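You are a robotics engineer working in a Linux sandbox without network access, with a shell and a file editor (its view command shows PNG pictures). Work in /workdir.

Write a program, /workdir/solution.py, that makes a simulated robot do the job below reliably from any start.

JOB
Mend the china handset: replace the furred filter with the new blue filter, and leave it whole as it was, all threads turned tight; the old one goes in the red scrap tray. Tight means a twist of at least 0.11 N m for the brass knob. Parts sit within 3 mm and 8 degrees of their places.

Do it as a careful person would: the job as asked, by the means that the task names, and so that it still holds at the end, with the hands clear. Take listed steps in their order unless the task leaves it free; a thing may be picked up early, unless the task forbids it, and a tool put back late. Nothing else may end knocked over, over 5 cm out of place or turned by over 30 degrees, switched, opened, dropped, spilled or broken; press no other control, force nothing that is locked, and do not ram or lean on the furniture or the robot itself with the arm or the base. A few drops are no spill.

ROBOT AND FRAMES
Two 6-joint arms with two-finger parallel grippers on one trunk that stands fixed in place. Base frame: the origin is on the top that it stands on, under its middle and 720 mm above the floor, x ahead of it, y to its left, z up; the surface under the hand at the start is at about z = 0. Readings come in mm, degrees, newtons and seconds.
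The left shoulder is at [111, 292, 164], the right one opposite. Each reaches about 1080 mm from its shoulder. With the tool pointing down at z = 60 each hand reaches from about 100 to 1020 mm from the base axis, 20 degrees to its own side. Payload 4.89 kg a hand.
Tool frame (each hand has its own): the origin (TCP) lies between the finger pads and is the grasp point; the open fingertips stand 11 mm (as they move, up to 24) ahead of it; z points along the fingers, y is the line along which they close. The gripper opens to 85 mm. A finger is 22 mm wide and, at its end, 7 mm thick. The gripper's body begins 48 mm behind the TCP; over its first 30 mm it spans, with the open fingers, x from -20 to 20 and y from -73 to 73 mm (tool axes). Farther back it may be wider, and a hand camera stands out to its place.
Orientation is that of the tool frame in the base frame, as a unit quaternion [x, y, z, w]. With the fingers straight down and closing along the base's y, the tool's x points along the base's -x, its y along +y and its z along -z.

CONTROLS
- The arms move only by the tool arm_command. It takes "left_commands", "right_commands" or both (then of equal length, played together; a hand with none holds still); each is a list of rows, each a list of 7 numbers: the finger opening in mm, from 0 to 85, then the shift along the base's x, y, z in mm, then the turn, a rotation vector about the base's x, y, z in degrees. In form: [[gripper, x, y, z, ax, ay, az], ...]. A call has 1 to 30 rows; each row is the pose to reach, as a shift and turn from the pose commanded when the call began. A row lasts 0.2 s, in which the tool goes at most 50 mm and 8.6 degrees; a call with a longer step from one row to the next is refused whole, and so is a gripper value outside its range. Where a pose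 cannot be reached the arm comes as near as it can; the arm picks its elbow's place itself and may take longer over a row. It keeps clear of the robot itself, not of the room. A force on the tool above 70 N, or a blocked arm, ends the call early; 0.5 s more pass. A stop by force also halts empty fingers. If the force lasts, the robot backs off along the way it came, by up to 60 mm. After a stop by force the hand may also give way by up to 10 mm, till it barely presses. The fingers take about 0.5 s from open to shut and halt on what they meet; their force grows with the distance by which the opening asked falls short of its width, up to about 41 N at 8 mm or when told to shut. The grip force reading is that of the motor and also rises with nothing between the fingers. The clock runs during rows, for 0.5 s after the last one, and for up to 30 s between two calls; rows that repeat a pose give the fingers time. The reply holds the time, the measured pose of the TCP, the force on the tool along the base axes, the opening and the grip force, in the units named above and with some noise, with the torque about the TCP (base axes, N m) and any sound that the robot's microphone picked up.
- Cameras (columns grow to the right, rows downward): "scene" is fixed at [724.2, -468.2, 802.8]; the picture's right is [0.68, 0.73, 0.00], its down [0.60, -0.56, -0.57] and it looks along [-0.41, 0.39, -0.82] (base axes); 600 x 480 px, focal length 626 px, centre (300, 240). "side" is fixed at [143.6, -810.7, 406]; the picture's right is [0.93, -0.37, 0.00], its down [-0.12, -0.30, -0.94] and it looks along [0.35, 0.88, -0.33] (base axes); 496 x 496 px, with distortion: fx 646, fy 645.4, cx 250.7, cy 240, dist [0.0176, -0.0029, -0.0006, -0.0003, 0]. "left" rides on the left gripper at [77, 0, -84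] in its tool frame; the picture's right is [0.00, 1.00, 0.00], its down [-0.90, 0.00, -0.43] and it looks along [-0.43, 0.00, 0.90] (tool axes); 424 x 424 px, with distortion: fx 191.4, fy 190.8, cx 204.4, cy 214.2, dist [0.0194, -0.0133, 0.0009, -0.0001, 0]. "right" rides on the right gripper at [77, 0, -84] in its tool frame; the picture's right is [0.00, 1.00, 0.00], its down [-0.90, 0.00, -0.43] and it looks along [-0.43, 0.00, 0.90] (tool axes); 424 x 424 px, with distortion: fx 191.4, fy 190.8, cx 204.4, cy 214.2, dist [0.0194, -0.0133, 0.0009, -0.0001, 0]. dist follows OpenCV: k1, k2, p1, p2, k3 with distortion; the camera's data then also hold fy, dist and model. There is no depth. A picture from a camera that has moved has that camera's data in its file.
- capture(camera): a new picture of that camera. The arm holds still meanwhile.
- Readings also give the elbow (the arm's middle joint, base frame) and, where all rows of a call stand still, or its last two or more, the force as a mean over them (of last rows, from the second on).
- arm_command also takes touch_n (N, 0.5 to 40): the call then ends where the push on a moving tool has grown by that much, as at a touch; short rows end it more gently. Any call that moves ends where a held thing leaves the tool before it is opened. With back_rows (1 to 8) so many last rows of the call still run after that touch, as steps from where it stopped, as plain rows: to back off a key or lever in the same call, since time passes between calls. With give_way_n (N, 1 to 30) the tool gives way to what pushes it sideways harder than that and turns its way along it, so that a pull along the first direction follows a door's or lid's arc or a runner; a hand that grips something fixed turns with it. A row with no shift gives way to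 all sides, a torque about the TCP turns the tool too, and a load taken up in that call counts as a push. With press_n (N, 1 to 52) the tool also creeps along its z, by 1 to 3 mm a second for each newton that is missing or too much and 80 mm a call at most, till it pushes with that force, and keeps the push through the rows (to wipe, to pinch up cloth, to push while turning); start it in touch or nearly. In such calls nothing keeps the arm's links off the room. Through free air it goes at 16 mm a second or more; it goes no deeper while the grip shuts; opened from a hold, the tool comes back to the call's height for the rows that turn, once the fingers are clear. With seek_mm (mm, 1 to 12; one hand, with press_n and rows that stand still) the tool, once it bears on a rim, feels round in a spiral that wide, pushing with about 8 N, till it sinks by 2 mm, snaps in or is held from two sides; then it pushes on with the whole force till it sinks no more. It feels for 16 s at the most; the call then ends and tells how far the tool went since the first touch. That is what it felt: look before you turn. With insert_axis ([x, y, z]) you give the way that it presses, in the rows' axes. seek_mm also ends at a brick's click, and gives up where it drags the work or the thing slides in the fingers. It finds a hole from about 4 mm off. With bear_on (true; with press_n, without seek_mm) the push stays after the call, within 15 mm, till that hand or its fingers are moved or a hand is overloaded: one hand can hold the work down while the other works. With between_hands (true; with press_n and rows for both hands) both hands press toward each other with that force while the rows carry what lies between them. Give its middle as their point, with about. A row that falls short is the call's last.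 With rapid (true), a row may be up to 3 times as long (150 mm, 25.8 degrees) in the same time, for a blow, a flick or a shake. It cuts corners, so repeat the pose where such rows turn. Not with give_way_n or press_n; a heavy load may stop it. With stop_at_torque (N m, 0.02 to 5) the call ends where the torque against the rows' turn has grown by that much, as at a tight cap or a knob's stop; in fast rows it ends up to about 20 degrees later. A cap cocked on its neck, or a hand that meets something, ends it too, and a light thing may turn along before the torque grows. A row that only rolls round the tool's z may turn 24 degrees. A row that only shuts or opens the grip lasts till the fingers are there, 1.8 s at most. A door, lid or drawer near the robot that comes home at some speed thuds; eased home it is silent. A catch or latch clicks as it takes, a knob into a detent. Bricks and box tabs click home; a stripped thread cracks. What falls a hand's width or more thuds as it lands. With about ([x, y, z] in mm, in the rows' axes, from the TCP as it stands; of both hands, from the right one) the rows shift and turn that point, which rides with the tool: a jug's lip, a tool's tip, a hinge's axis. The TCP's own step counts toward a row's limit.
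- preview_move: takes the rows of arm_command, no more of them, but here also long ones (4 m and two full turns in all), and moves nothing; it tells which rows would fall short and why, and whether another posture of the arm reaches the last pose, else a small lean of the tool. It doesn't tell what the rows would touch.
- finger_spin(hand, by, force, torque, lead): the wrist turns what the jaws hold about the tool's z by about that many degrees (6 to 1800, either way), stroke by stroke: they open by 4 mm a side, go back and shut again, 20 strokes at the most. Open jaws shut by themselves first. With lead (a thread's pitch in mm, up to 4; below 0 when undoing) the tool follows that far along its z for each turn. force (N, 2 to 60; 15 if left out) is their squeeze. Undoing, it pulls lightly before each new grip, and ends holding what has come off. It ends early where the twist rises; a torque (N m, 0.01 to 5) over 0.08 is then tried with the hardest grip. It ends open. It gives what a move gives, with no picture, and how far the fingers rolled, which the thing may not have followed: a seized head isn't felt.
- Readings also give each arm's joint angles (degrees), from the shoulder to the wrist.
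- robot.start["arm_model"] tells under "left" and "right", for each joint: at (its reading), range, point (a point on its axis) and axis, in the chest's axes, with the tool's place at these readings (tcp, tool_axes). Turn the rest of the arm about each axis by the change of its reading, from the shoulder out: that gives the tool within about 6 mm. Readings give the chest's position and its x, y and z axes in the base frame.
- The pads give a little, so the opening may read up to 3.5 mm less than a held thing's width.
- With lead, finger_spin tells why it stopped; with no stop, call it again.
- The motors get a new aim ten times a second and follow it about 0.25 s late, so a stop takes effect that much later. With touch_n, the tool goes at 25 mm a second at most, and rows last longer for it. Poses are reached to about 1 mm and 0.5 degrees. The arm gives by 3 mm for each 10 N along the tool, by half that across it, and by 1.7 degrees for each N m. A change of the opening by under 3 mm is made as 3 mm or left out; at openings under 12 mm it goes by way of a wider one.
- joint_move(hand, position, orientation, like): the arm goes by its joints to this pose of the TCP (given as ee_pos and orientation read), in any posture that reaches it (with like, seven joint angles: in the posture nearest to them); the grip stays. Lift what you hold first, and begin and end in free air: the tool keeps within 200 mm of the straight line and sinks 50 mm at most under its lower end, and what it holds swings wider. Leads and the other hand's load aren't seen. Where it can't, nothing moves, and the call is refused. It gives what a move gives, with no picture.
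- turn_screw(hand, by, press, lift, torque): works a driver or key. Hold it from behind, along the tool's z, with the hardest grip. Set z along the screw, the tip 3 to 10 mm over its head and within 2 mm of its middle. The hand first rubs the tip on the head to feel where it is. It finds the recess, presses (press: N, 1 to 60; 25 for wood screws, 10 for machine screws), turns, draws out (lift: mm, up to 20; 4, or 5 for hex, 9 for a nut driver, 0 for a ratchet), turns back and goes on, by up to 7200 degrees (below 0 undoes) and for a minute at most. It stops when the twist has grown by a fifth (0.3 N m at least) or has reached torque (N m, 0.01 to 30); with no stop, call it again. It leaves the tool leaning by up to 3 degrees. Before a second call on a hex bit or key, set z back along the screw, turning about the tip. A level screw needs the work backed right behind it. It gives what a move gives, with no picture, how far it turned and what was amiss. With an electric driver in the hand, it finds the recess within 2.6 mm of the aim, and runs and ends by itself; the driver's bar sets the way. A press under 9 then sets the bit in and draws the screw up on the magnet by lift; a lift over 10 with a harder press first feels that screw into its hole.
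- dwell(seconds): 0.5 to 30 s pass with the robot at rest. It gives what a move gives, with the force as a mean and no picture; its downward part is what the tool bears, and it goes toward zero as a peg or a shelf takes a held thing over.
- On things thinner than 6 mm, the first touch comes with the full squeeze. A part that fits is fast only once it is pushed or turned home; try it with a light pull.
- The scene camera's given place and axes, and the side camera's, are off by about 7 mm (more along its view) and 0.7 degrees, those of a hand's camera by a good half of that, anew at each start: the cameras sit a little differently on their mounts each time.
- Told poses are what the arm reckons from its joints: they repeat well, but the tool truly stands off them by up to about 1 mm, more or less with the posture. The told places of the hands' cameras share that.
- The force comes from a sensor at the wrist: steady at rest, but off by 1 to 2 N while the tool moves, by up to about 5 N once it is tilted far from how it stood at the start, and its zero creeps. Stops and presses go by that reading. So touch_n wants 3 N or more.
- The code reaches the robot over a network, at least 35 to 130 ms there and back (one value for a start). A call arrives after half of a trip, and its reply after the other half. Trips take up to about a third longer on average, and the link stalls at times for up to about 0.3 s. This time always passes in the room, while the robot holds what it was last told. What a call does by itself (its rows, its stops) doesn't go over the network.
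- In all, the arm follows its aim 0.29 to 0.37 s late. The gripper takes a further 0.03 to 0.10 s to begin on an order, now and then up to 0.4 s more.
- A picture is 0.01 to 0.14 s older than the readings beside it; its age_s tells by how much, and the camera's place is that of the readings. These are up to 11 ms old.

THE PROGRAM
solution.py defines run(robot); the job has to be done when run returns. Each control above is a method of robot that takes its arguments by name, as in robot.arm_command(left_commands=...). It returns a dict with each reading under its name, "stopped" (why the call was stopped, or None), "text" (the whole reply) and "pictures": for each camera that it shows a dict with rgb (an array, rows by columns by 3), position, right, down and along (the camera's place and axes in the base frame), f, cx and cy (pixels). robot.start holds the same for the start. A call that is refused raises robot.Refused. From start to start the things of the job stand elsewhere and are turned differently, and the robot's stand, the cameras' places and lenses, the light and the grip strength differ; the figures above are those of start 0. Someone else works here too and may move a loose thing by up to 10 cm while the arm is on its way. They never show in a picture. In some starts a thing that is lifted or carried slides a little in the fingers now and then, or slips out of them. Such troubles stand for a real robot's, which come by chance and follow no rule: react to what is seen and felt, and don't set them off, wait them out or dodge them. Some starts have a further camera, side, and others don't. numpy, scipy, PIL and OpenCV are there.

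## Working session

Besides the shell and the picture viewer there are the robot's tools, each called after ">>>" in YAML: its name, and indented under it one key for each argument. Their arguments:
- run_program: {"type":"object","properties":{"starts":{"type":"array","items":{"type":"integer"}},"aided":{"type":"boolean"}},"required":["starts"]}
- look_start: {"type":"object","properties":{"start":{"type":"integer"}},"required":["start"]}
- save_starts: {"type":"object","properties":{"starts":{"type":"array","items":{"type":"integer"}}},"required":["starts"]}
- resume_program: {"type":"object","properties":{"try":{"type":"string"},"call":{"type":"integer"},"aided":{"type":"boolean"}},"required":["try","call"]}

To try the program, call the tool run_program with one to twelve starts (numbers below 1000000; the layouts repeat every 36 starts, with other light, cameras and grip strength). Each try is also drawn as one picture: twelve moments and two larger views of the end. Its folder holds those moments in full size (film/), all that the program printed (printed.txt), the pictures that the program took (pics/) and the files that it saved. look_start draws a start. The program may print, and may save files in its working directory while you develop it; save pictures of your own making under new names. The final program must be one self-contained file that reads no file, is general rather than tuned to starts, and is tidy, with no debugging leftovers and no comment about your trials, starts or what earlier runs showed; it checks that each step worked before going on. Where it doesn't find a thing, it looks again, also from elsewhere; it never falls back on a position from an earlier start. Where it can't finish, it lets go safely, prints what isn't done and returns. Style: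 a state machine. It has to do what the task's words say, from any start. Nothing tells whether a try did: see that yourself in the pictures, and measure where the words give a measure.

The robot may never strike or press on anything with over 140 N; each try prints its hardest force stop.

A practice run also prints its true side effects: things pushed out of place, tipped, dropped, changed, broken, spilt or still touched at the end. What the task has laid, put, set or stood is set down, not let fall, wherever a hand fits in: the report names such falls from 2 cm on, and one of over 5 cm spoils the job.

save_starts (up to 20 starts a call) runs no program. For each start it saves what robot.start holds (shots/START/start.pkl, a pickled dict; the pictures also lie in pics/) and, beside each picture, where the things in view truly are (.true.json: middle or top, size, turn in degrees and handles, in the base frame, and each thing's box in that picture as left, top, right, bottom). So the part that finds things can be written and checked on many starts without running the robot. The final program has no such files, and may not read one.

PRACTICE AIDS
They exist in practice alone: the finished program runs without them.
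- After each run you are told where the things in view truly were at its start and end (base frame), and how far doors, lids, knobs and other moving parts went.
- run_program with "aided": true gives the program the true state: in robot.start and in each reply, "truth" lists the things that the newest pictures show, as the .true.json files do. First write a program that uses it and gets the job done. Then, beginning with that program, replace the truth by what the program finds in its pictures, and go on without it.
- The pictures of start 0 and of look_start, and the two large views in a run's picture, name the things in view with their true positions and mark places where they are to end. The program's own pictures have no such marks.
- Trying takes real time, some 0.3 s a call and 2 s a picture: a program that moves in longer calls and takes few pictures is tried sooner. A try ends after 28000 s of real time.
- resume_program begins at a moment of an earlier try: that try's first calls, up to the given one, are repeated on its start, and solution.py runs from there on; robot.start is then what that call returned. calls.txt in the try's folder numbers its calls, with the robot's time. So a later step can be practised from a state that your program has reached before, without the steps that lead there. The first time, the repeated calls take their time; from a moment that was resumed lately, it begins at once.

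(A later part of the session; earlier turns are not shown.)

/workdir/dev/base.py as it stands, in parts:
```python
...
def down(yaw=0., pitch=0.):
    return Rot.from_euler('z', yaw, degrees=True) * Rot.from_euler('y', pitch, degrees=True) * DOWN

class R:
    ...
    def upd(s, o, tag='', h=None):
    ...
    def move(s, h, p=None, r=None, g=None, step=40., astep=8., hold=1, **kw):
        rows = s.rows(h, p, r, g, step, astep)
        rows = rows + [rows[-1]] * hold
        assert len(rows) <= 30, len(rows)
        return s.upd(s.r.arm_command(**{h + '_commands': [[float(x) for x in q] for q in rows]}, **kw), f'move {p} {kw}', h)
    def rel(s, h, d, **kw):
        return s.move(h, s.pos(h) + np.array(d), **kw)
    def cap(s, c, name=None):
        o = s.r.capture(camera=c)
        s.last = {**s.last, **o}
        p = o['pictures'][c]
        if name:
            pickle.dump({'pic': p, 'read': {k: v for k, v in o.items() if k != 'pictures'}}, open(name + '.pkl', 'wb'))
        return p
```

```bash
cd /workdir; ls runs/003_start0 runs/003_start0/pics; head -30 runs/003_start0/printed.txt; cat runs/003_start0/calls.txt | head -5
cat > dev/mont.py <<'E'
import sys,glob,pickle
from PIL import Image,ImageDraw
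def load(f):
    if f.endswith('.pkl'): return Image.fromarray(pickle.load(open(f,'rb'))['pic']['rgb'])
    return Image.open(f).convert('RGB')
out,cols,sc=sys.argv[1],int(sys.argv[2]),float(sys.argv[3])
fs=sys.argv[4:]
crop=None
if fs[0].startswith('crop='): crop=eval(fs.pop(0)[5:])
ims=[load(f) for f in fs]
if crop: ims=[i.crop(crop) for i in ims]
w=int(max(i.width for i in ims)*sc);h=int(max(i.height for i in ims)*sc)
W=Image.new('RGB',(w*cols,h*((len(ims)+cols-1)//cols)))
for k,(i,f) in enumerate(zip(ims,fs)):
    i=i.resize((int(i.width*sc),int(i.height*sc)),Image.LANCZOS); ImageDraw.Draw(i).text((3,3),f[-34:],fill='red')
    W.paste(i,(k%cols*w,k//cols*h))
W.save(out)
E
python3 dev/mont.py pics/m.png 2 2 runs/003_start0/leaf[23].pkl;python3 dev/mont.py pics/m2.png 3 1.6 runs/003_start0/[hf][0-9].pkl
```

```text
runs/003_start0:
calls.txt
f1.pkl
f2.pkl
film
film.png
h1.pkl
h2.pkl
h3.pkl
h4.pkl
leaf1.pkl
leaf2.pkl
leaf3.pkl
pics
printed.txt
solution.py

runs/003_start0/pics:
000_left.json
000_left.png
000_right.json
000_right.png
000_scene.json
000_scene.png
000_side.json
000_side.png
003_right.json
003_right.png
006_right.json
006_right.png
008_right.json
008_right.png
012_left.json
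012_left.png
014_left.json
014_left.png
016_left.json
016_left.png
021_left.json
021_left.png
025_left.json
025_left.png
027_left.json
027_left.png
['china handset body', 'blue filter', 'spray rose', 'brass knob', 'scrap', 'glass cleaner spray', 'bathroom cleaner spray', 'tile sponge', 'bathroom cleaner trigger', 'cleaning sponge', 'handset leaflet', 'white spares tray']
move [400, -130, 330] {} t 1.9 stopped None []
    right [400.1, -130.0, 329.4] [0.0, 1.0, 0.0, 0.001] [0.7, 0.3, 1.0] [-0.03, 0.1, 0.0] 85.1 0.1 [23.0, -8.9, 0.0, 100.7, 91.9, 90.0, 23.0]
    >> ["right joints allow a turn about the tool's z of: [150.0, -190.0]"]
move [400, -100, 230] {} t 3.8 stopped None []
    right [399.8, -100.4, 230.6] [0.001, 0.954, -0.003, 0.3] [-1.3, -1.5, -3.0] [0.16, -0.46, 0.15] 85.1 0.1 [37.1, -9.3, 0.0, 130.4, 150.0, 110.4, 31.9]
    >> ["right joints allow a turn about the tool's z of: [140.0, -200.0]"]
move [450, -80, 200] {} t 5.2 stopped None []
    right [449.8, -79.7, 200.1] [-0.001, 0.953, 0.003, 0.302] [-0.8, -0.8, -3.8] [0.08, -0.48, 0.09] 85.1 0.2 [35.0, 0.6, 0.0, 127.4, 158.1, 109.0, 29.7]
    >> ["right joints allow a turn about the tool's z of: [140.0, -200.0]"]
move [450, -260, 200] {} t 7.2 stopped None []
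    right [449.5, -259.3, 199.8] [0.001, 0.954, 0.002, 0.3] [-0.8, -0.5, -3.7] [0.05, -0.44, 0.06] 85.1 0.1 [5.7, -18.9, 0.0, 143.9, 159.8, 93.1, 4.8]
    >> ["right joints allow a turn about the tool's z of: [170.0, -180.0]"]
move [330, -250, 250] {} t 9.2 stopped None []
    right [330.3, -250.8, 250.5] [-0.003, 1.0, -0.001, 0.002] [0.4, -0.1, -0.3] [0.02, 0.06, 0.0] 85.1 0.1 [7.3, -28.2, 0.0, 125.0, 97.0, 90.1, 6.8]
    >> ["right joints allow a turn about the tool's z of: [160.0, -180.0]"]
move [330, 142, 300] {} t 11.9 stopped None []
    left [329.6, 141.4, 300.3] [0.0, 1.0, 0.0, 0.0] [1.1, 0.1, -0.4] [-0.01, 0.16, 0.01] 85.1 0.0 [25.7, -17.4, 0.0, 111.4, 94.0, 90.0, 25.7]
    >> ["left joints allow a turn about the tool's z of: [200.0, -150.0]"]
move [330, 142, 150] {} t 13.7 stopped None []
    left [330.5, 142.6, 149.8] [0.0, 1.0, 0.0, 0.0] [0.5, -0.4, 0.0] [0.05, 0.05, 0.01] 85.1 0.0 [25.5, -10.8, 0.0, 129.7, 118.9, 90.0, 25.4]
    >> ["left joints allow a turn about the tool's z of: [200.0, -150.0]"]
move [298, 142, 100] {} t 15.1 stopped None []
    left [297.5, 141.9, 100.1] [0.0, 1.0, 0.0, 0.0] [1.1, 0.5, -0.1] [-0.06, 0.15, 0.0] 85.1 0.0 [28.0, -9.3, 0.0, 137.3, 128.1, 90.0, 28.0]
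    >> ["left joints allow a turn about the tool's z of: [200.0, -140.0]"]
move [298, 142, 200] {} t 16.6 stopped None []
    left [298.0, 141.8, 199.8] [0.0, 1.0, -0.001, 0.0] [0.1, 0.0, -0.6] [0.01, 0.0, -0.01] 85.1 0.1 [27.9, -17.9, 0.0, 126.7, 108.9, 90.0, 27.9]
    >> ["left joints allow a turn about the tool's z of: [200.0, -140.0]"]
move [230, 142, 120] {} t 18.3 stopped None []
    left [230.3, 141.7, 119.7] [-0.001, 0.966, 0.0, 0.258] [-0.5, -1.0, 0.2] [0.12, -0.03, 0.08] 85.1 0.0 [51.6, -17.2, 0.0, 151.5, 153.9, 113.0, 47.7]
1 1.9 s arm_command
2 3.8 s arm_command
3 3.9 s capture
4 5.2 s arm_command
5 5.3 s capture
```

View /workdir/pics/m.png

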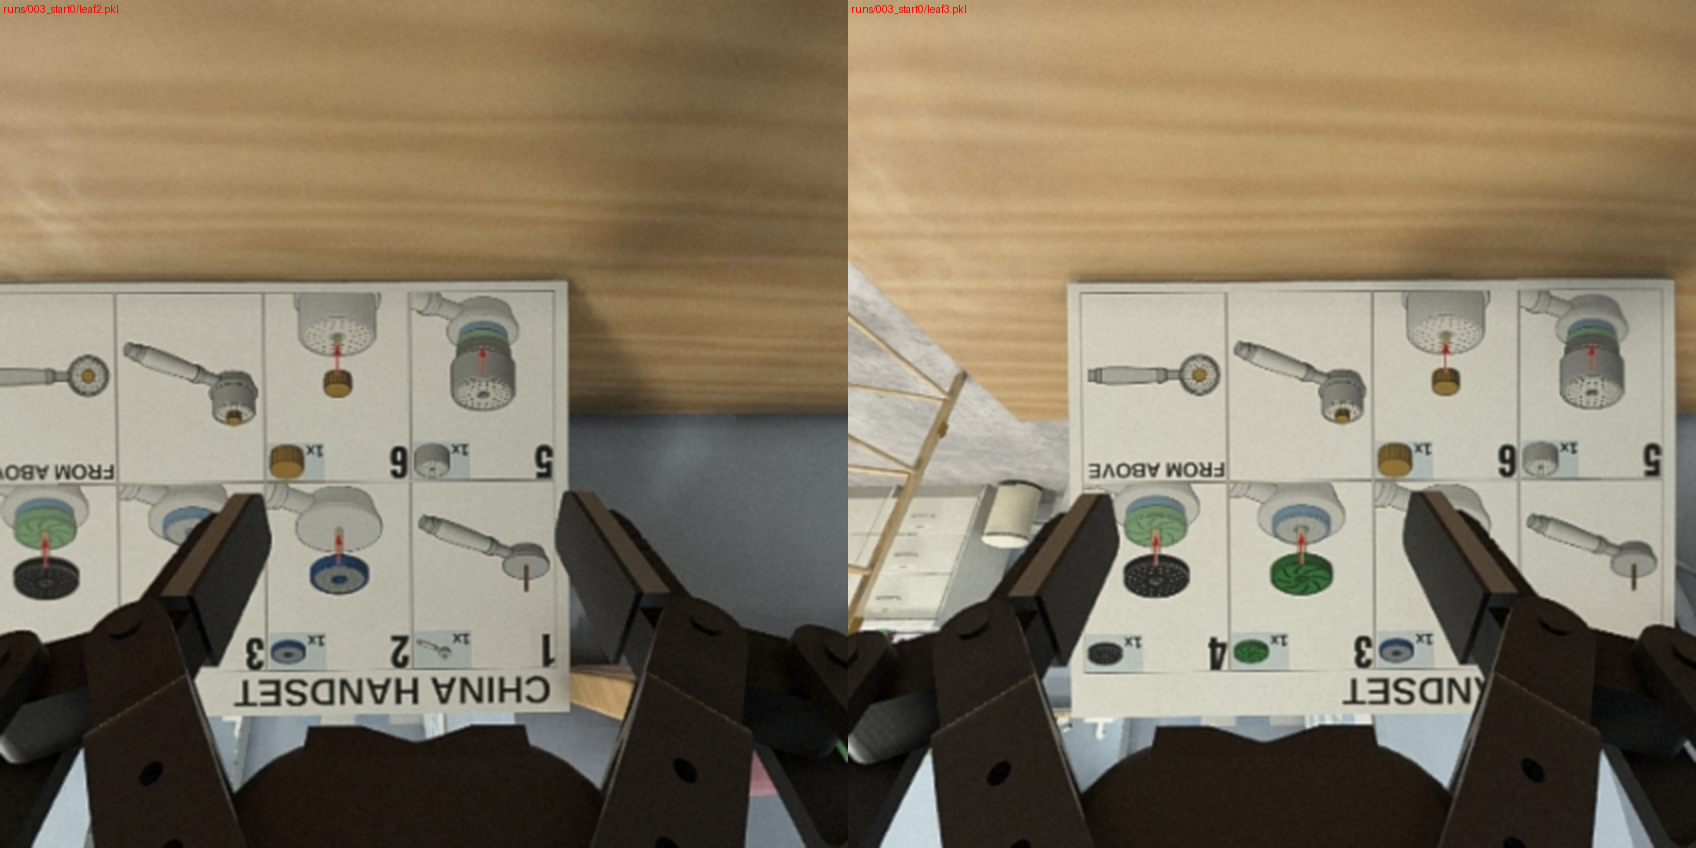

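View /workdir/pics/m2.png

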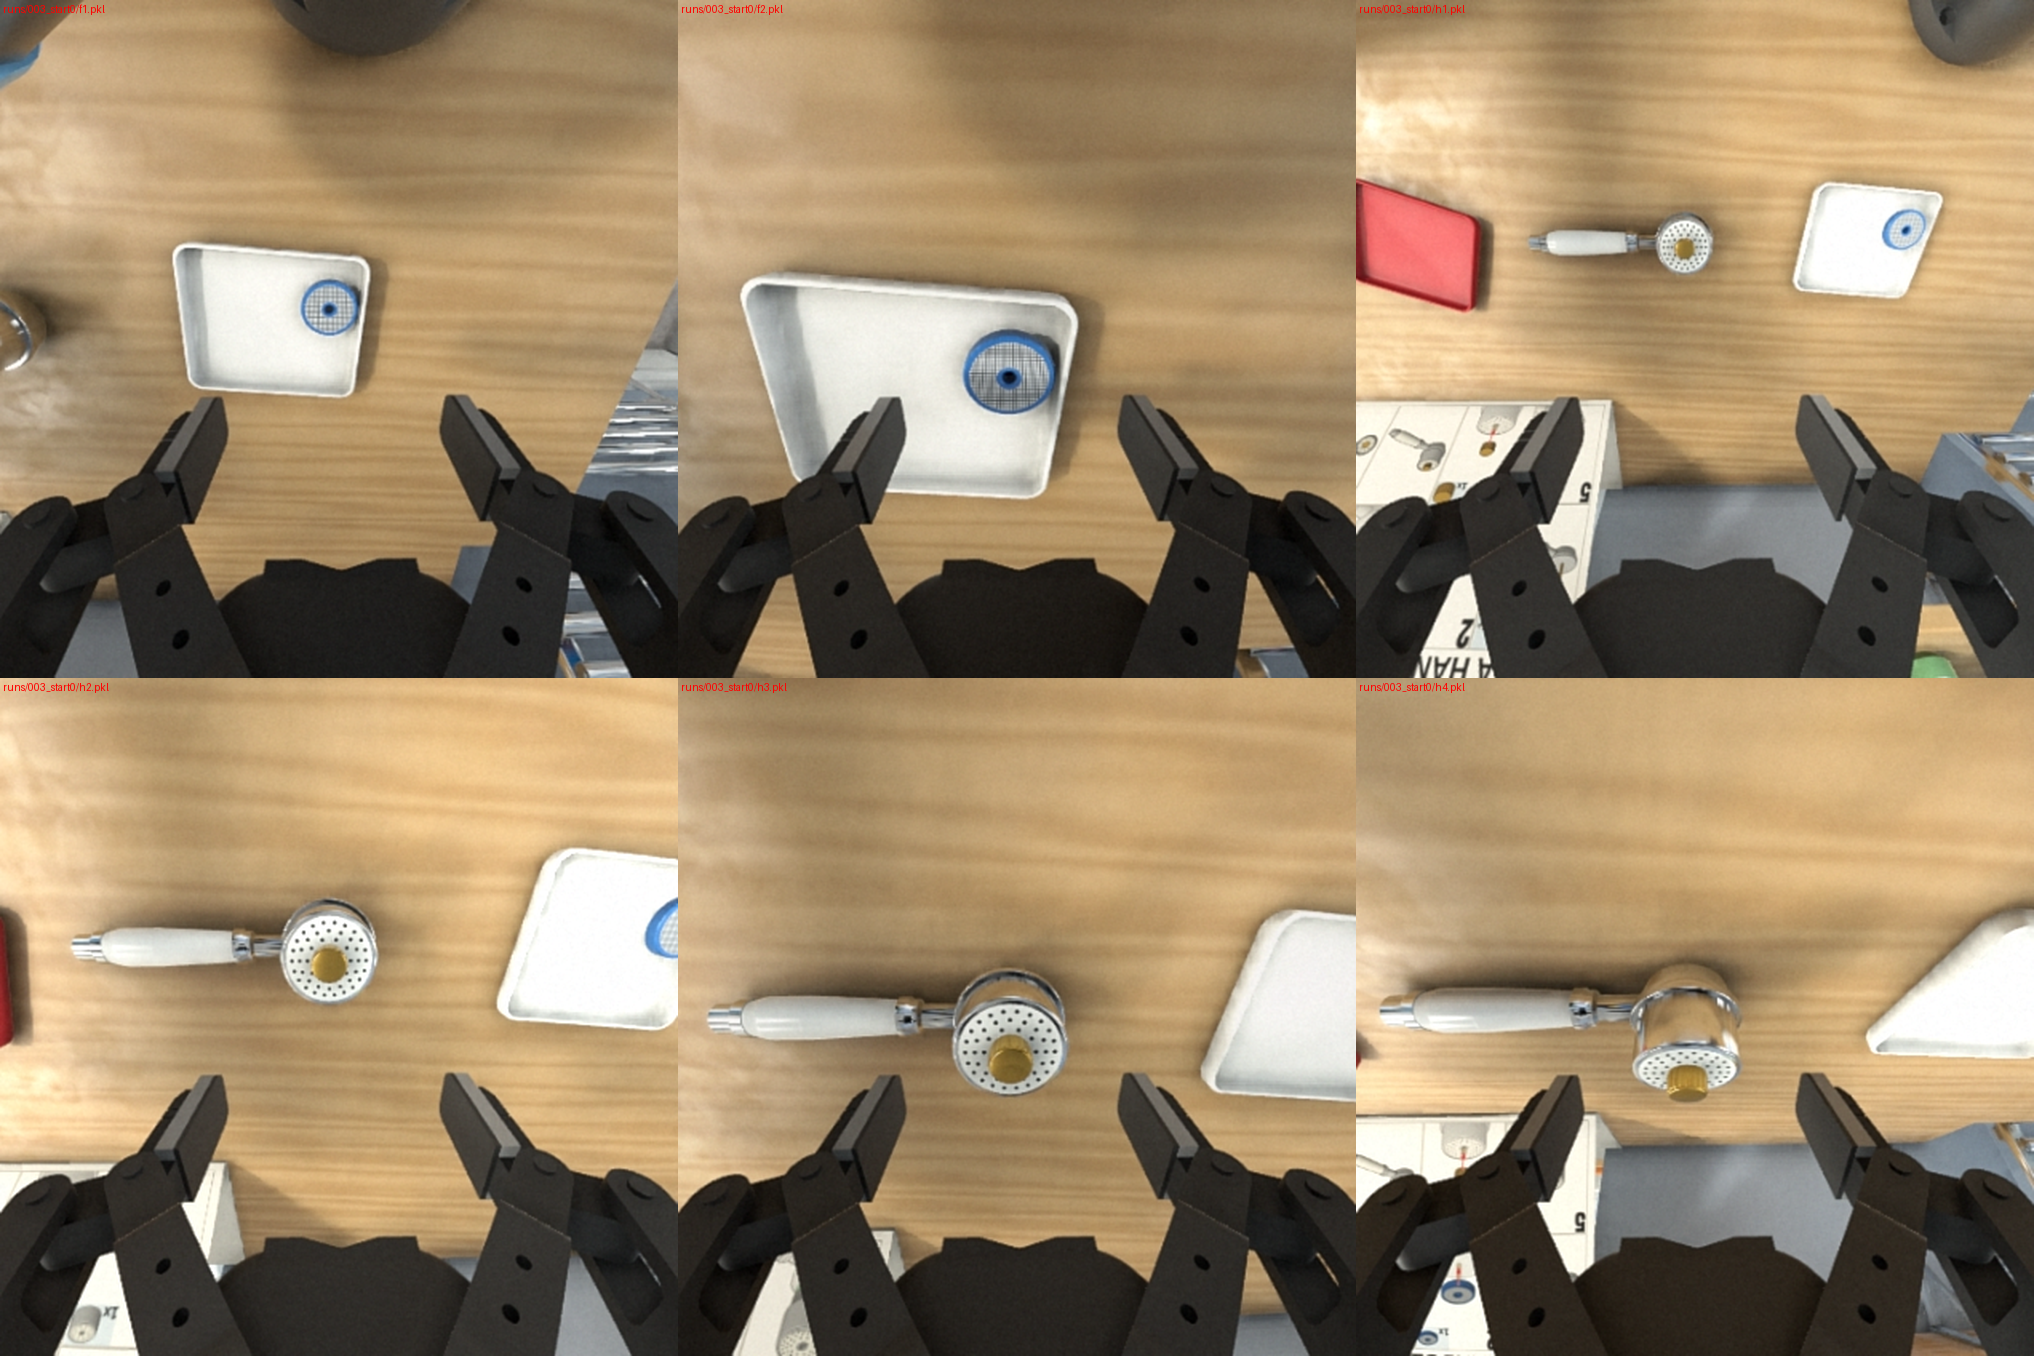

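```bash
cd /workdir; cat >> dev/base.py <<'E'
    def spin(s, h, **kw):
        o = s.upd(s.r.finger_spin(hand=h, **kw), f'spin {kw}', h)
        s.grip[h] = o[h + '_gripper_width']
        return o
    def truth(s, cam='left', name=None):
        s.cap(cam, name)
        for t in s.last.get('truth', []):
            if any(k in t['name'] for k in ('leaflet','spray b','cleaner','sponge','tray','scrap')): continue
            print('      T', {k: v for k, v in t.items() if k != 'box'})
def tip(w): return 11 + math.sqrt(57.5**2 - (w/2 - 5.5)**2) - 44
E
cat > dev/e2.py <<'E'
def run(robot):
    r = R(robot)
    r.move('right', [400, -250, 330], down())
    r.move('left', [298, 142, 200], down(), g=34)
    r.move('left', [298, 142, 110], down())
    r.move('left', [298, 142, 83], down(), hold=2)
    r.truth(name='a')
    r.spin('left', by=-360, force=30, lead=-1)
    r.truth(name='b')
    r.spin('left', by=-720, force=30, lead=-1)
    r.truth(name='c')
E
cat dev/base.py dev/e2.py > solution.py
```

```text
(no output)
```

>>> run_program:
  starts: [0]
  aided: true

```text
start 0: the program ran to its end; ended at 110 s after 9 calls; force stops 0; side effects: none; picture: runs/004_start0/film.png
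truly, at the start (base frame, mm): china handset body middle [298.0, 70.0, 33.0], turned -90.0 degrees; blue filter middle [288.0, 397.0, 9.0], turned 180.0 degrees; spray rose middle [298.0, 142.0, 42.0], turned -90.0 degrees; brass knob middle [298.0, 142.0, 64.0], turned -90.0 degrees; scrap top [305.0, -176.0, 4.0], turned -110.0 degrees; glass cleaner spray middle [661.0, 480.0, 374.0], turned -180.0 degrees; bathroom cleaner spray middle [661.0, 350.0, 374.0], turned -180.0 degrees; tile sponge middle [650.0, 110.0, 277.0]; bathroom cleaner trigger middle [693.0, 350.0, 437.0], turned to -0.0 degrees (shut 0.0, open 22.0); cleaning sponge middle [650.0, 230.0, 277.0]; handset leaflet middle [622.0, -180.0, 133.0], turned -90.0 degrees; white spares tray middle [303.0, 352.0, 8.0], turned -95.0 degrees
truly, at the end (base frame, mm): china handset body middle [300.0, 70.0, 33.0], turned -88.0 degrees; blue filter middle [288.0, 397.0, 9.0], turned 180.0 degrees; spray rose middle [298.0, 142.0, 42.0], turned -88.0 degrees; brass knob middle [297.0, 142.0, 67.0], turned -92.0 degrees; scrap top [305.0, -176.0, 4.0], turned -110.0 degrees; white spares tray middle [303.0, 352.0, 8.0], turned -95.0 degrees; red scrap tray middle [305.0, -176.0, 8.0], turned -110.0 degrees; handset leaflet middle [622.0, -180.0, 133.0], turned -90.0 degrees; tile sponge middle [650.0, 110.0, 277.0]; cleaning sponge middle [650.0, 230.0, 277.0]
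truly, parts that move: bathroom cleaner trigger turns from 0 (shut) to 22 (open) degrees: -0 at the start, -0 to -0 on the way, -0 at the end
stopped None []
    left [298.9, 141.6, 83.2] [0.0, 1.0, -0.001, 0.0] [0.7, 0.0, 1.0] [0.0, 0.09, 0.02] 34.6 0.1 [27.9, -7.0, 0.0, 138.6, 131.7, 89.9, 27.9]
    >> ["left joints allow a turn about the tool's z of: [200.0, -140.0]"]
      T {'name': 'china handset body', 'centre': [298.0, 70.0, 33.0], 'size': [208.0, 65.0, 66.0], 'yaw': -90.0, 'tilt': 0, 'foot_top_z': [0.0, 66.0]}
      T {'name': 'blue filter', 'centre': [288.0, 397.0, 9.0], 'size': [44.0, 44.0, 9.0], 'yaw': 180.0, 'tilt': 0, 'foot_top_z': [4.0, 13.0]}
      T {'name': 'spray rose', 'centre': [298.0, 142.0, 42.0], 'size': [58.0, 58.0, 31.0], 'yaw': -90.0, 'tilt': 0, 'foot_top_z': [26.0, 57.0]}
      T {'name': 'brass knob', 'centre': [298.0, 142.0, 64.0], 'size': [20.0, 20.0, 14.0], 'yaw': -90.0, 'tilt': 0, 'foot_top_z': [57.0, 72.0]}
spin {'by': -360, 'force': 30, 'lead': -1} t 45.0 stopped None []
    left [297.9, 141.8, 83.8] [-0.001, 1.0, 0.003, 0.001] [-0.1, 0.2, -0.5] [-0.02, -0.02, -0.01] 30.8 0.0 [28.3, -7.0, 0.0, 138.6, 131.5, 90.4, 28.4]
    >> ['fingers rolled: -360.0', 'strokes: 4']
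      T {'name': 'china handset body', 'centre': [299.0, 70.0, 33.0], 'size': [208.0, 65.0, 66.0], 'yaw': -89.0, 'tilt': 0, 'foot_top_z': [0.0, 66.0]}
      T {'name': 'blue filter', 'centre': [288.0, 397.0, 9.0], 'size': [44.0, 44.0, 9.0], 'yaw': 180.0, 'tilt': 0, 'foot_top_z': [4.0, 13.0]}
      T {'name': 'spray rose', 'centre': [297.0, 142.0, 42.0], 'size': [58.0, 58.0, 31.0], 'yaw': -89.0, 'tilt': 0, 'foot_top_z': [26.0, 57.0]}
      T {'name': 'brass knob', 'centre': [298.0, 142.0, 65.0], 'size': [20.0, 20.0, 14.0], 'yaw': -90.0, 'tilt': 0, 'foot_top_z': [58.0, 72.0]}
spin {'by': -720, 'force': 30, 'lead': -1} t 109.9 stopped None []
    left [298.3, 141.2, 85.6] [0.0, 1.0, 0.008, -0.001] [0.3, 0.1, 0.2] [-0.02, 0.02, 0.01] 30.8 0.0 [28.5, -6.9, 0.0, 137.9, 130.6, 90.7, 28.6]
    >> ['fingers rolled: -720.0', 'strokes: 6']
      T {'name': 'china handset body', 'centre': [300.0, 70.0, 33.0], 'size': [208.0, 65.0, 66.0], 'yaw': -88.0, 'tilt': 0, 'foot_top_z': [0.0, 66.0]}
      T {'name': 'blue filter', 'centre': [288.0, 397.0, 9.0], 'size': [44.0, 44.0, 9.0], 'yaw': 180.0, 'tilt': 0, 'foot_top_z': [4.0, 13.0]}
      T {'name': 'spray rose', 'centre': [298.0, 142.0, 42.0], 'size': [58.0, 58.0, 31.0], 'yaw': -88.0, 'tilt': 0, 'foot_top_z': [26.0, 57.0]}
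      T {'name': 'brass knob', 'centre': [297.0, 142.0, 67.0], 'size': [20.0, 20.0, 14.0], 'yaw': -92.0, 'tilt': 0, 'foot_top_z': [60.0, 74.0]}
```

```bash
cd /workdir; cat > dev/e3.py <<'E'
def run(robot):
    r = R(robot)
    for k in range(6):
        o = r.spin('left', by=-720, force=30, lead=-1)
        r.truth(name=f'c{k}')
        if o['left_grasp_force'] > 5: break
    r.rel('left', [0,0,30], g=0 if o['left_grasp_force'] > 5 else None, step=10)
    r.truth(name='d')
E
cat dev/base.py dev/e3.py > solution.py
```

```text
(no output)
```

>>> resume_program:
  try: "runs/004_start0"
  call: 9
  aided: true

```text
start 0: the program ran to its end; ended at 215 s after 6 calls; force stops 0; side effects: hs knob is still touched; picture: runs/005_start0/film.png
truly, at the start (base frame, mm): china handset body middle [298.0, 70.0, 33.0], turned -90.0 degrees; blue filter middle [288.0, 397.0, 9.0], turned 180.0 degrees; spray rose middle [298.0, 142.0, 42.0], turned -90.0 degrees; brass knob middle [298.0, 142.0, 64.0], turned -90.0 degrees; scrap top [305.0, -176.0, 4.0], turned -110.0 degrees; glass cleaner spray middle [661.0, 480.0, 374.0], turned -180.0 degrees; bathroom cleaner spray middle [661.0, 350.0, 374.0], turned -180.0 degrees; tile sponge middle [650.0, 110.0, 277.0]; bathroom cleaner trigger middle [693.0, 350.0, 437.0], turned to -0.0 degrees (shut 0.0, open 22.0); cleaning sponge middle [650.0, 230.0, 277.0]; handset leaflet middle [622.0, -180.0, 133.0], turned -90.0 degrees; white spares tray middle [303.0, 352.0, 8.0], turned -95.0 degrees
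truly, at the end (base frame, mm): china handset body middle [304.0, 72.0, 33.0], turned -85.0 degrees; blue filter middle [288.0, 397.0, 9.0], turned 180.0 degrees; spray rose middle [298.0, 143.0, 42.0], turned -85.0 degrees; brass knob middle [297.0, 143.0, 106.0], turned 27.0 degrees; scrap top [305.0, -176.0, 4.0], turned -110.0 degrees; white spares tray middle [303.0, 352.0, 8.0], turned -95.0 degrees; handset leaflet middle [622.0, -180.0, 133.0], turned -90.0 degrees; red scrap tray middle [305.0, -176.0, 8.0], turned -110.0 degrees; tile sponge middle [650.0, 110.0, 277.0]; cleaning sponge middle [650.0, 230.0, 277.0]
truly, parts that move: bathroom cleaner trigger turns from 0 (shut) to 22 (open) degrees: -0 at the start, -0 to -0 on the way, -0 at the end
 0.01] 30.8 0.1 [28.6, -7.3, 0.0, 138.0, 130.5, 90.5, 29.1]
    >> ['fingers rolled: -720.0', 'strokes: 6']
      T {'name': 'china handset body', 'centre': [301.0, 69.0, 33.0], 'size': [208.0, 65.0, 66.0], 'yaw': -88.0, 'tilt': 0, 'foot_top_z': [0.0, 66.0]}
      T {'name': 'blue filter', 'centre': [288.0, 397.0, 9.0], 'size': [44.0, 44.0, 9.0], 'yaw': 180.0, 'tilt': 0, 'foot_top_z': [4.0, 13.0]}
      T {'name': 'spray rose', 'centre': [299.0, 141.0, 42.0], 'size': [58.0, 58.0, 31.0], 'yaw': -88.0, 'tilt': 0, 'foot_top_z': [26.0, 57.0]}
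      T {'name': 'brass knob', 'centre': [299.0, 141.0, 69.0], 'size': [20.0, 20.0, 14.0], 'yaw': -92.0, 'tilt': 0, 'foot_top_z': [62.0, 76.0]}
spin {'by': -720, 'force': 30, 'lead': -1} t 213.0 stopped it has come off its thread and is still held []
    left [298.7, 141.1, 93.4] [0.868, -0.496, -0.006, -0.002] [0.4, 0.4, -0.5] [-0.07, 0.04, 0.01] 20.1 41.2 [28.2, -7.9, 0.0, 137.2, 128.7, 90.2, 148.7]
    >> ['fingers rolled: -480.0', 'strokes: 4', 'stopped: it has come off its thread and is still held']
      T {'name': 'china handset body', 'centre': [304.0, 72.0, 33.0], 'size': [208.0, 65.0, 66.0], 'yaw': -85.0, 'tilt': 0, 'foot_top_z': [0.0, 66.0]}
      T {'name': 'blue filter', 'centre': [288.0, 397.0, 9.0], 'size': [44.0, 44.0, 9.0], 'yaw': 180.0, 'tilt': 0, 'foot_top_z': [4.0, 13.0]}
      T {'name': 'spray rose', 'centre': [298.0, 143.0, 42.0], 'size': [58.0, 58.0, 31.0], 'yaw': -85.0, 'tilt': 0, 'foot_top_z': [26.0, 57.0]}
      T {'name': 'brass knob', 'centre': [297.0, 143.0, 76.0], 'size': [20.0, 20.0, 14.0], 'yaw': 27.0, 'tilt': 1, 'foot_top_z': [68.0, 83.0]}
move [298.7 141.1 123.4] {} t 214.6 stopped None []
    left [298.5, 141.2, 123.5] [0.868, -0.496, -0.006, -0.002] [-0.2, -0.7, 0.0] [0.09, -0.03, 0.01] 20.1 40.6 [28.2, -11.3, 0.0, 134.5, 122.4, 90.2, 148.7]
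    >> ["left joints allow a turn about the tool's z of: [320.0, -20.0]"]
      T {'name': 'china handset body', 'centre': [304.0, 72.0, 33.0], 'size': [208.0, 65.0, 66.0], 'yaw': -85.0, 'tilt': 0, 'foot_top_z': [0.0, 66.0]}
      T {'name': 'blue filter', 'centre': [288.0, 397.0, 9.0], 'size': [44.0, 44.0, 9.0], 'yaw': 180.0, 'tilt': 0, 'foot_top_z': [4.0, 13.0]}
      T {'name': 'spray rose', 'centre': [298.0, 143.0, 42.0], 'size': [58.0, 58.0, 31.0], 'yaw': -85.0, 'tilt': 0, 'foot_top_z': [26.0, 57.0]}
      T {'name': 'brass knob', 'centre': [297.0, 143.0, 106.0], 'size': [20.0, 20.0, 14.0], 'yaw': 27.0, 'tilt': 1, 'foot_top_z': [98.0, 113.0]}
```

```bash
cd /workdir; cat > dev/e4.py <<'E'
def run(robot):
    r = R(robot)
    r.grip['left']=0
    r.move('left',[298,143,130],down())
    r.truth(name='a0')
    r.move('left',[400,60,130],down())
    r.move('left',[400,60,36],down())
    r.rel('left',[0,0,-16],step=2,touch_n=4)
    r.truth(name='a1')
    r.move('left',g=34,hold=3)
    r.rel('left',[0,0,100])
    r.move('left',[298,143,120],down(),g=80)
    r.truth(name='a2')
    r.move('left',[298,143,56],down(),g=75)
    r.truth(name='a3')
    r.move('left',g=0,hold=3)
    r.truth(name='a4')
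    r.rel('left',[0,0,15],step=3)
    r.truth(name='a5')
    r.rel('left',[0,0,35],step=5)
    r.truth(name='a6')
    r.move('left',[400,150,106],down())
    r.move('left',[400,150,40],down())
    r.rel('left',[0,0,-16],step=2,touch_n=4)
    r.move('left',g=75,hold=3)
    r.rel('left',[0,0,90])
    r.truth(name='a7')
    r.move('left',[298,143,100],down(),g=80)
    r.truth(name='a8')
    r.move('left',[265,143,80],down(0,-30))
    r.truth(name='a9')
    r.move('left',[298,143,100],down(),g=80)
E
cat dev/base.py dev/e4.py > solution.py; cat runs/005_start0/calls.txt
```

```text
1 2.3 s arm_command
2 5.2 s arm_command
3 6.7 s arm_command
4 8.0 s arm_command
5 8.1 s capture
6 45.0 s finger_spin
7 45.0 s capture
8 109.9 s finger_spin
9 110.0 s capture
10 176.8 s finger_spin
11 176.9 s capture
12 213.0 s finger_spin
13 213.1 s capture
14 214.6 s arm_command
15 214.7 s capture
```

>>> resume_program:
  try: "runs/005_start0"
  call: 15
  aided: true

```text
start 0: the program ran to its end; ended at 250 s after 29 calls; force stops 0; side effects: none; picture: runs/006_start0/film.png
truly, at the start (base frame, mm): china handset body middle [298.0, 70.0, 33.0], turned -90.0 degrees; blue filter middle [288.0, 397.0, 9.0], turned 180.0 degrees; spray rose middle [298.0, 142.0, 42.0], turned -90.0 degrees; brass knob middle [298.0, 142.0, 64.0], turned -90.0 degrees; scrap top [305.0, -176.0, 4.0], turned -110.0 degrees; glass cleaner spray middle [661.0, 480.0, 374.0], turned -180.0 degrees; bathroom cleaner spray middle [661.0, 350.0, 374.0], turned -180.0 degrees; tile sponge middle [650.0, 110.0, 277.0]; bathroom cleaner trigger middle [693.0, 350.0, 437.0], turned to -0.0 degrees (shut 0.0, open 22.0); cleaning sponge middle [650.0, 230.0, 277.0]; handset leaflet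 middle [622.0, -180.0, 133.0], turned -90.0 degrees; white spares tray middle [303.0, 352.0, 8.0], turned -95.0 degrees
truly, at the end (base frame, mm): china handset body middle [304.0, 72.0, 33.0], turned -85.0 degrees; blue filter middle [288.0, 397.0, 9.0], turned 180.0 degrees; green swirl disc middle [298.0, 143.0, 40.0], turned -85.0 degrees; black nozzle disc middle [298.0, 143.0, 49.0], turned -85.0 degrees; spray rose middle [400.0, 150.0, 16.0], turned -84.0 degrees; brass knob middle [401.0, 60.0, 7.0], turned -94.0 degrees; furred filter middle [298.0, 143.0, 31.0], turned -85.0 degrees; scrap top [305.0, -176.0, 4.0], turned -110.0 degrees; white spares tray middle [303.0, 352.0, 8.0], turned -95.0 degrees; red scrap tray middle [305.0, -176.0, 8.0], turned -110.0 degrees; handset leaflet middle [622.0, -180.0, 133.0], turned -90.0 degrees; tile sponge middle [650.0, 110.0, 277.0]; cleaning sponge middle [650.0, 230.0, 277.0]
truly, parts that move: bathroom cleaner trigger turns from 0 (shut) to 22 (open) degrees: -0 at the start, -0 to -0 on the way, -0 at the end
, 66.0], 'yaw': -85.0, 'tilt': 0, 'foot_top_z': [0.0, 66.0]}
      T {'name': 'blue filter', 'centre': [288.0, 397.0, 9.0], 'size': [44.0, 44.0, 9.0], 'yaw': 180.0, 'tilt': 0, 'foot_top_z': [4.0, 13.0]}
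      T {'name': 'green swirl disc', 'centre': [298.0, 143.0, 40.0], 'size': [47.0, 47.0, 9.0], 'yaw': -85.0, 'tilt': 0, 'foot_top_z': [35.0, 44.0]}
      T {'name': 'black nozzle disc', 'centre': [298.0, 143.0, 49.0], 'size': [50.0, 50.0, 9.0], 'yaw': -85.0, 'tilt': 0, 'foot_top_z': [44.0, 53.0]}
      T {'name': 'spray rose', 'centre': [400.0, 150.0, 16.0], 'size': [58.0, 58.0, 31.0], 'yaw': -84.0, 'tilt': 0, 'foot_top_z': [0.0, 31.0]}
      T {'name': 'brass knob', 'centre': [401.0, 60.0, 7.0], 'size': [20.0, 20.0, 14.0], 'yaw': -94.0, 'tilt': 0, 'foot_top_z': [0.0, 15.0]}
      T {'name': 'furred filter', 'centre': [298.0, 143.0, 31.0], 'size': [44.0, 44.0, 9.0], 'yaw': -85.0, 'tilt': 0, 'foot_top_z': [26.0, 35.0]}
move [265, 143, 80] {} t 248.4 stopped None []
    left [264.7, 142.3, 79.7] [-0.001, 0.966, -0.001, 0.259] [-0.6, 0.0, 0.4] [-0.01, -0.02, 0.0] 80.9 0.1 [45.7, -5.2, 0.0, 154.1, 171.0, 110.9, 41.6]
    >> ["left joints allow a turn about the tool's z of: [210.0, -130.0]"]
      T {'name': 'china handset body', 'centre': [304.0, 72.0, 33.0], 'size': [208.0, 65.0, 66.0], 'yaw': -85.0, 'tilt': 0, 'foot_top_z': [0.0, 66.0]}
      T {'name': 'blue filter', 'centre': [288.0, 397.0, 9.0], 'size': [44.0, 44.0, 9.0], 'yaw': 180.0, 'tilt': 0, 'foot_top_z': [4.0, 13.0]}
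      T {'name': 'green swirl disc', 'centre': [298.0, 143.0, 40.0], 'size': [47.0, 47.0, 9.0], 'yaw': -85.0, 'tilt': 0, 'foot_top_z': [35.0, 44.0]}
      T {'name': 'black nozzle disc', 'centre': [298.0, 143.0, 49.0], 'size': [50.0, 50.0, 9.0], 'yaw': -85.0, 'tilt': 0, 'foot_top_z': [44.0, 53.0]}
      T {'name': 'spray rose', 'centre': [400.0, 150.0, 16.0], 'size': [58.0, 58.0, 31.0], 'yaw': -84.0, 'tilt': 0, 'foot_top_z': [0.0, 31.0]}
      T {'name': 'brass knob', 'centre': [401.0, 60.0, 7.0], 'size': [20.0, 20.0, 14.0], 'yaw': -94.0, 'tilt': 0, 'foot_top_z': [0.0, 15.0]}
      T {'name': 'furred filter', 'centre': [298.0, 143.0, 31.0], 'size': [44.0, 44.0, 9.0], 'yaw': -85.0, 'tilt': 0, 'foot_top_z': [26.0, 35.0]}
move [298, 143, 100] {} t 250.2 stopped None []
    left [298.6, 142.9, 100.6] [0.002, 1.0, -0.001, 0.001] [0.9, 0.1, -0.2] [-0.03, 0.11, 0.01] 80.9 0.1 [27.7, -9.4, 0.0, 137.4, 128.1, 90.0, 27.5]
    >> ["left joints allow a turn about the tool's z of: [200.0, -140.0]"]
```

```bash
cd /workdir; grep -v '  T \|>>' runs/006_start0/printed.txt | cut -c1-130; python3 dev/mont.py pics/m.png 4 2.2 'crop=(100,130,320,350)' runs/006_start0/a[0-9].pkl runs/004_start0/a.pkl
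```

```text
move [298, 143, 130] {} t 218.8 stopped None []
    left [297.5, 142.9, 129.8] [-0.004, 1.0, 0.0, -0.001] [1.2, -0.6, -0.4] [0.06, 0.17, 0.0] 20.1 40.1 [27.8, -12.7, 0.0, 134.5, 
move [400, 60, 130] {} t 220.6 stopped None []
    left [400.9, 59.6, 130.2] [0.001, 1.0, -0.001, -0.001] [0.3, -0.4, 0.0] [0.05, 0.03, 0.0] 20.1 40.4 [30.9, 6.6, 0.0, 116.4, 12
move [400, 60, 36] {} t 222.1 stopped None []
    left [399.9, 60.1, 35.8] [0.001, 1.0, 0.002, 0.003] [0.1, -0.1, 0.9] [0.01, 0.01, 0.0] 20.1 41.0 [31.1, 16.1, 0.0, 122.7, 138.
move [399.9  60.1  19.8] {'touch_n': 4} t 224.2 stopped stopped in row 8 (left hand): the force on the tool changed by as much as 
    left [400.0, 59.9, 25.1] [0.001, 1.0, 0.002, 0.003] [0.8, -0.3, 0.9] [0.03, 0.07, 0.02] 20.1 40.8 [31.1, 17.4, 0.0, 123.1, 140
move None {} t 226.0 stopped None []
    left [399.9, 59.9, 25.1] [0.001, 1.0, 0.002, 0.003] [0.9, 0.2, 0.6] [-0.03, 0.11, 0.02] 33.8 0.0 [31.1, 17.4, 0.0, 123.1, 140.
move [399.9  59.9 125.1] {} t 227.5 stopped None []
    left [399.5, 60.2, 125.4] [0.001, 1.0, 0.001, 0.003] [0.6, -0.7, 0.2] [0.09, 0.07, 0.0] 33.8 0.0 [31.1, 6.8, 0.0, 117.1, 124.1
move [298, 143, 120] {} t 229.2 stopped None []
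    left [298.2, 143.3, 119.7] [0.001, 1.0, -0.002, -0.002] [0.0, 0.2, 0.3] [-0.03, -0.02, 0.0] 80.2 0.2 [27.6, -11.6, 0.0, 135.5,
move [298, 143, 56] {} t 230.6 stopped None []
    left [297.5, 142.6, 56.2] [0.001, 1.0, 0.002, 0.001] [-0.2, 0.2, 1.1] [-0.02, -0.04, 0.02] 74.9 0.1 [28.1, -3.2, 0.0, 140.9, 1
move None {} t 232.4 stopped None []
    left [297.5, 142.7, 56.4] [0.001, 1.0, 0.002, 0.001] [0.1, -0.2, 1.4] [0.01, 0.01, 0.02] 57.8 40.6 [28.1, -3.2, 0.0, 140.9, 13
move [297.5 142.7  71.4] {} t 234.6 stopped None []
    left [298.2, 143.4, 71.2] [0.001, 1.0, 0.002, 0.001] [0.2, 0.0, -0.1] [-0.02, 0.02, 0.0] 57.8 40.7 [27.9, -5.5, 0.0, 139.8, 13
move [298.2 143.4 106.2] {} t 237.0 stopped None []
    left [298.0, 143.2, 105.8] [0.001, 1.0, 0.002, 0.001] [0.5, 0.5, -1.1] [-0.08, 0.05, 0.01] 57.8 40.4 [27.9, -10.0, 0.0, 136.8,
move [400, 150, 106] {} t 238.6 stopped None []
    left [400.0, 149.7, 105.9] [0.001, 1.0, -0.001, 0.0] [1.1, 0.2, -0.3] [-0.04, 0.14, 0.01] 57.8 40.8 [20.4, 0.5, 0.0, 127.5, 12
move [400, 150, 40] {} t 239.8 stopped None []
    left [400.0, 150.1, 40.2] [0.001, 1.0, -0.001, 0.0] [1.1, -0.5, -0.1] [0.06, 0.14, 0.02] 57.8 40.8 [20.4, 8.5, 0.0, 132.0, 140
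move [400.  150.1  24.2] {'touch_n': 4} t 241.8 stopped stopped in row 7 (left hand): the force on the tool changed by as much as 
    left [399.9, 150.0, 30.5] [0.001, 1.0, -0.001, 0.0] [1.3, -0.3, 0.9] [0.05, 0.13, 0.02] 57.8 40.2 [20.4, 9.9, 0.0, 132.5, 142.
move None {} t 243.6 stopped None []
    left [399.9, 150.0, 30.5] [-0.003, 1.0, -0.001, 0.0] [1.1, 0.1, 0.2] [-0.02, 0.14, 0.02] 75.6 0.1 [20.4, 9.9, 0.0, 132.5, 142.
move [399.9 150.  120.5] {} t 245.1 stopped None []
    left [399.9, 149.9, 120.4] [-0.003, 1.0, -0.001, 0.001] [0.1, 0.0, -0.4] [0.01, 0.0, 0.0] 75.6 0.1 [20.4, -1.0, 0.0, 126.3, 12
move [298, 143, 100] {} t 246.6 stopped None []
    left [298.0, 143.5, 100.1] [0.0, 1.0, 0.003, -0.001] [1.2, 0.6, 0.0] [-0.09, 0.15, 0.01] 80.9 0.0 [27.9, -9.2, 0.0, 137.2, 127
move [265, 143, 80] {} t 248.4 stopped None []
    left [264.7, 142.3, 79.7] [-0.001, 0.966, -0.001, 0.259] [-0.6, 0.0, 0.4] [-0.01, -0.02, 0.0] 80.9 0.1 [45.7, -5.2, 0.0, 154.1
move [298, 143, 100] {} t 250.2 stopped None []
    left [298.6, 142.9, 100.6] [0.002, 1.0, -0.001, 0.001] [0.9, 0.1, -0.2] [-0.03, 0.11, 0.01] 80.9 0.1 [27.7, -9.4, 0.0, 137.4, 
```

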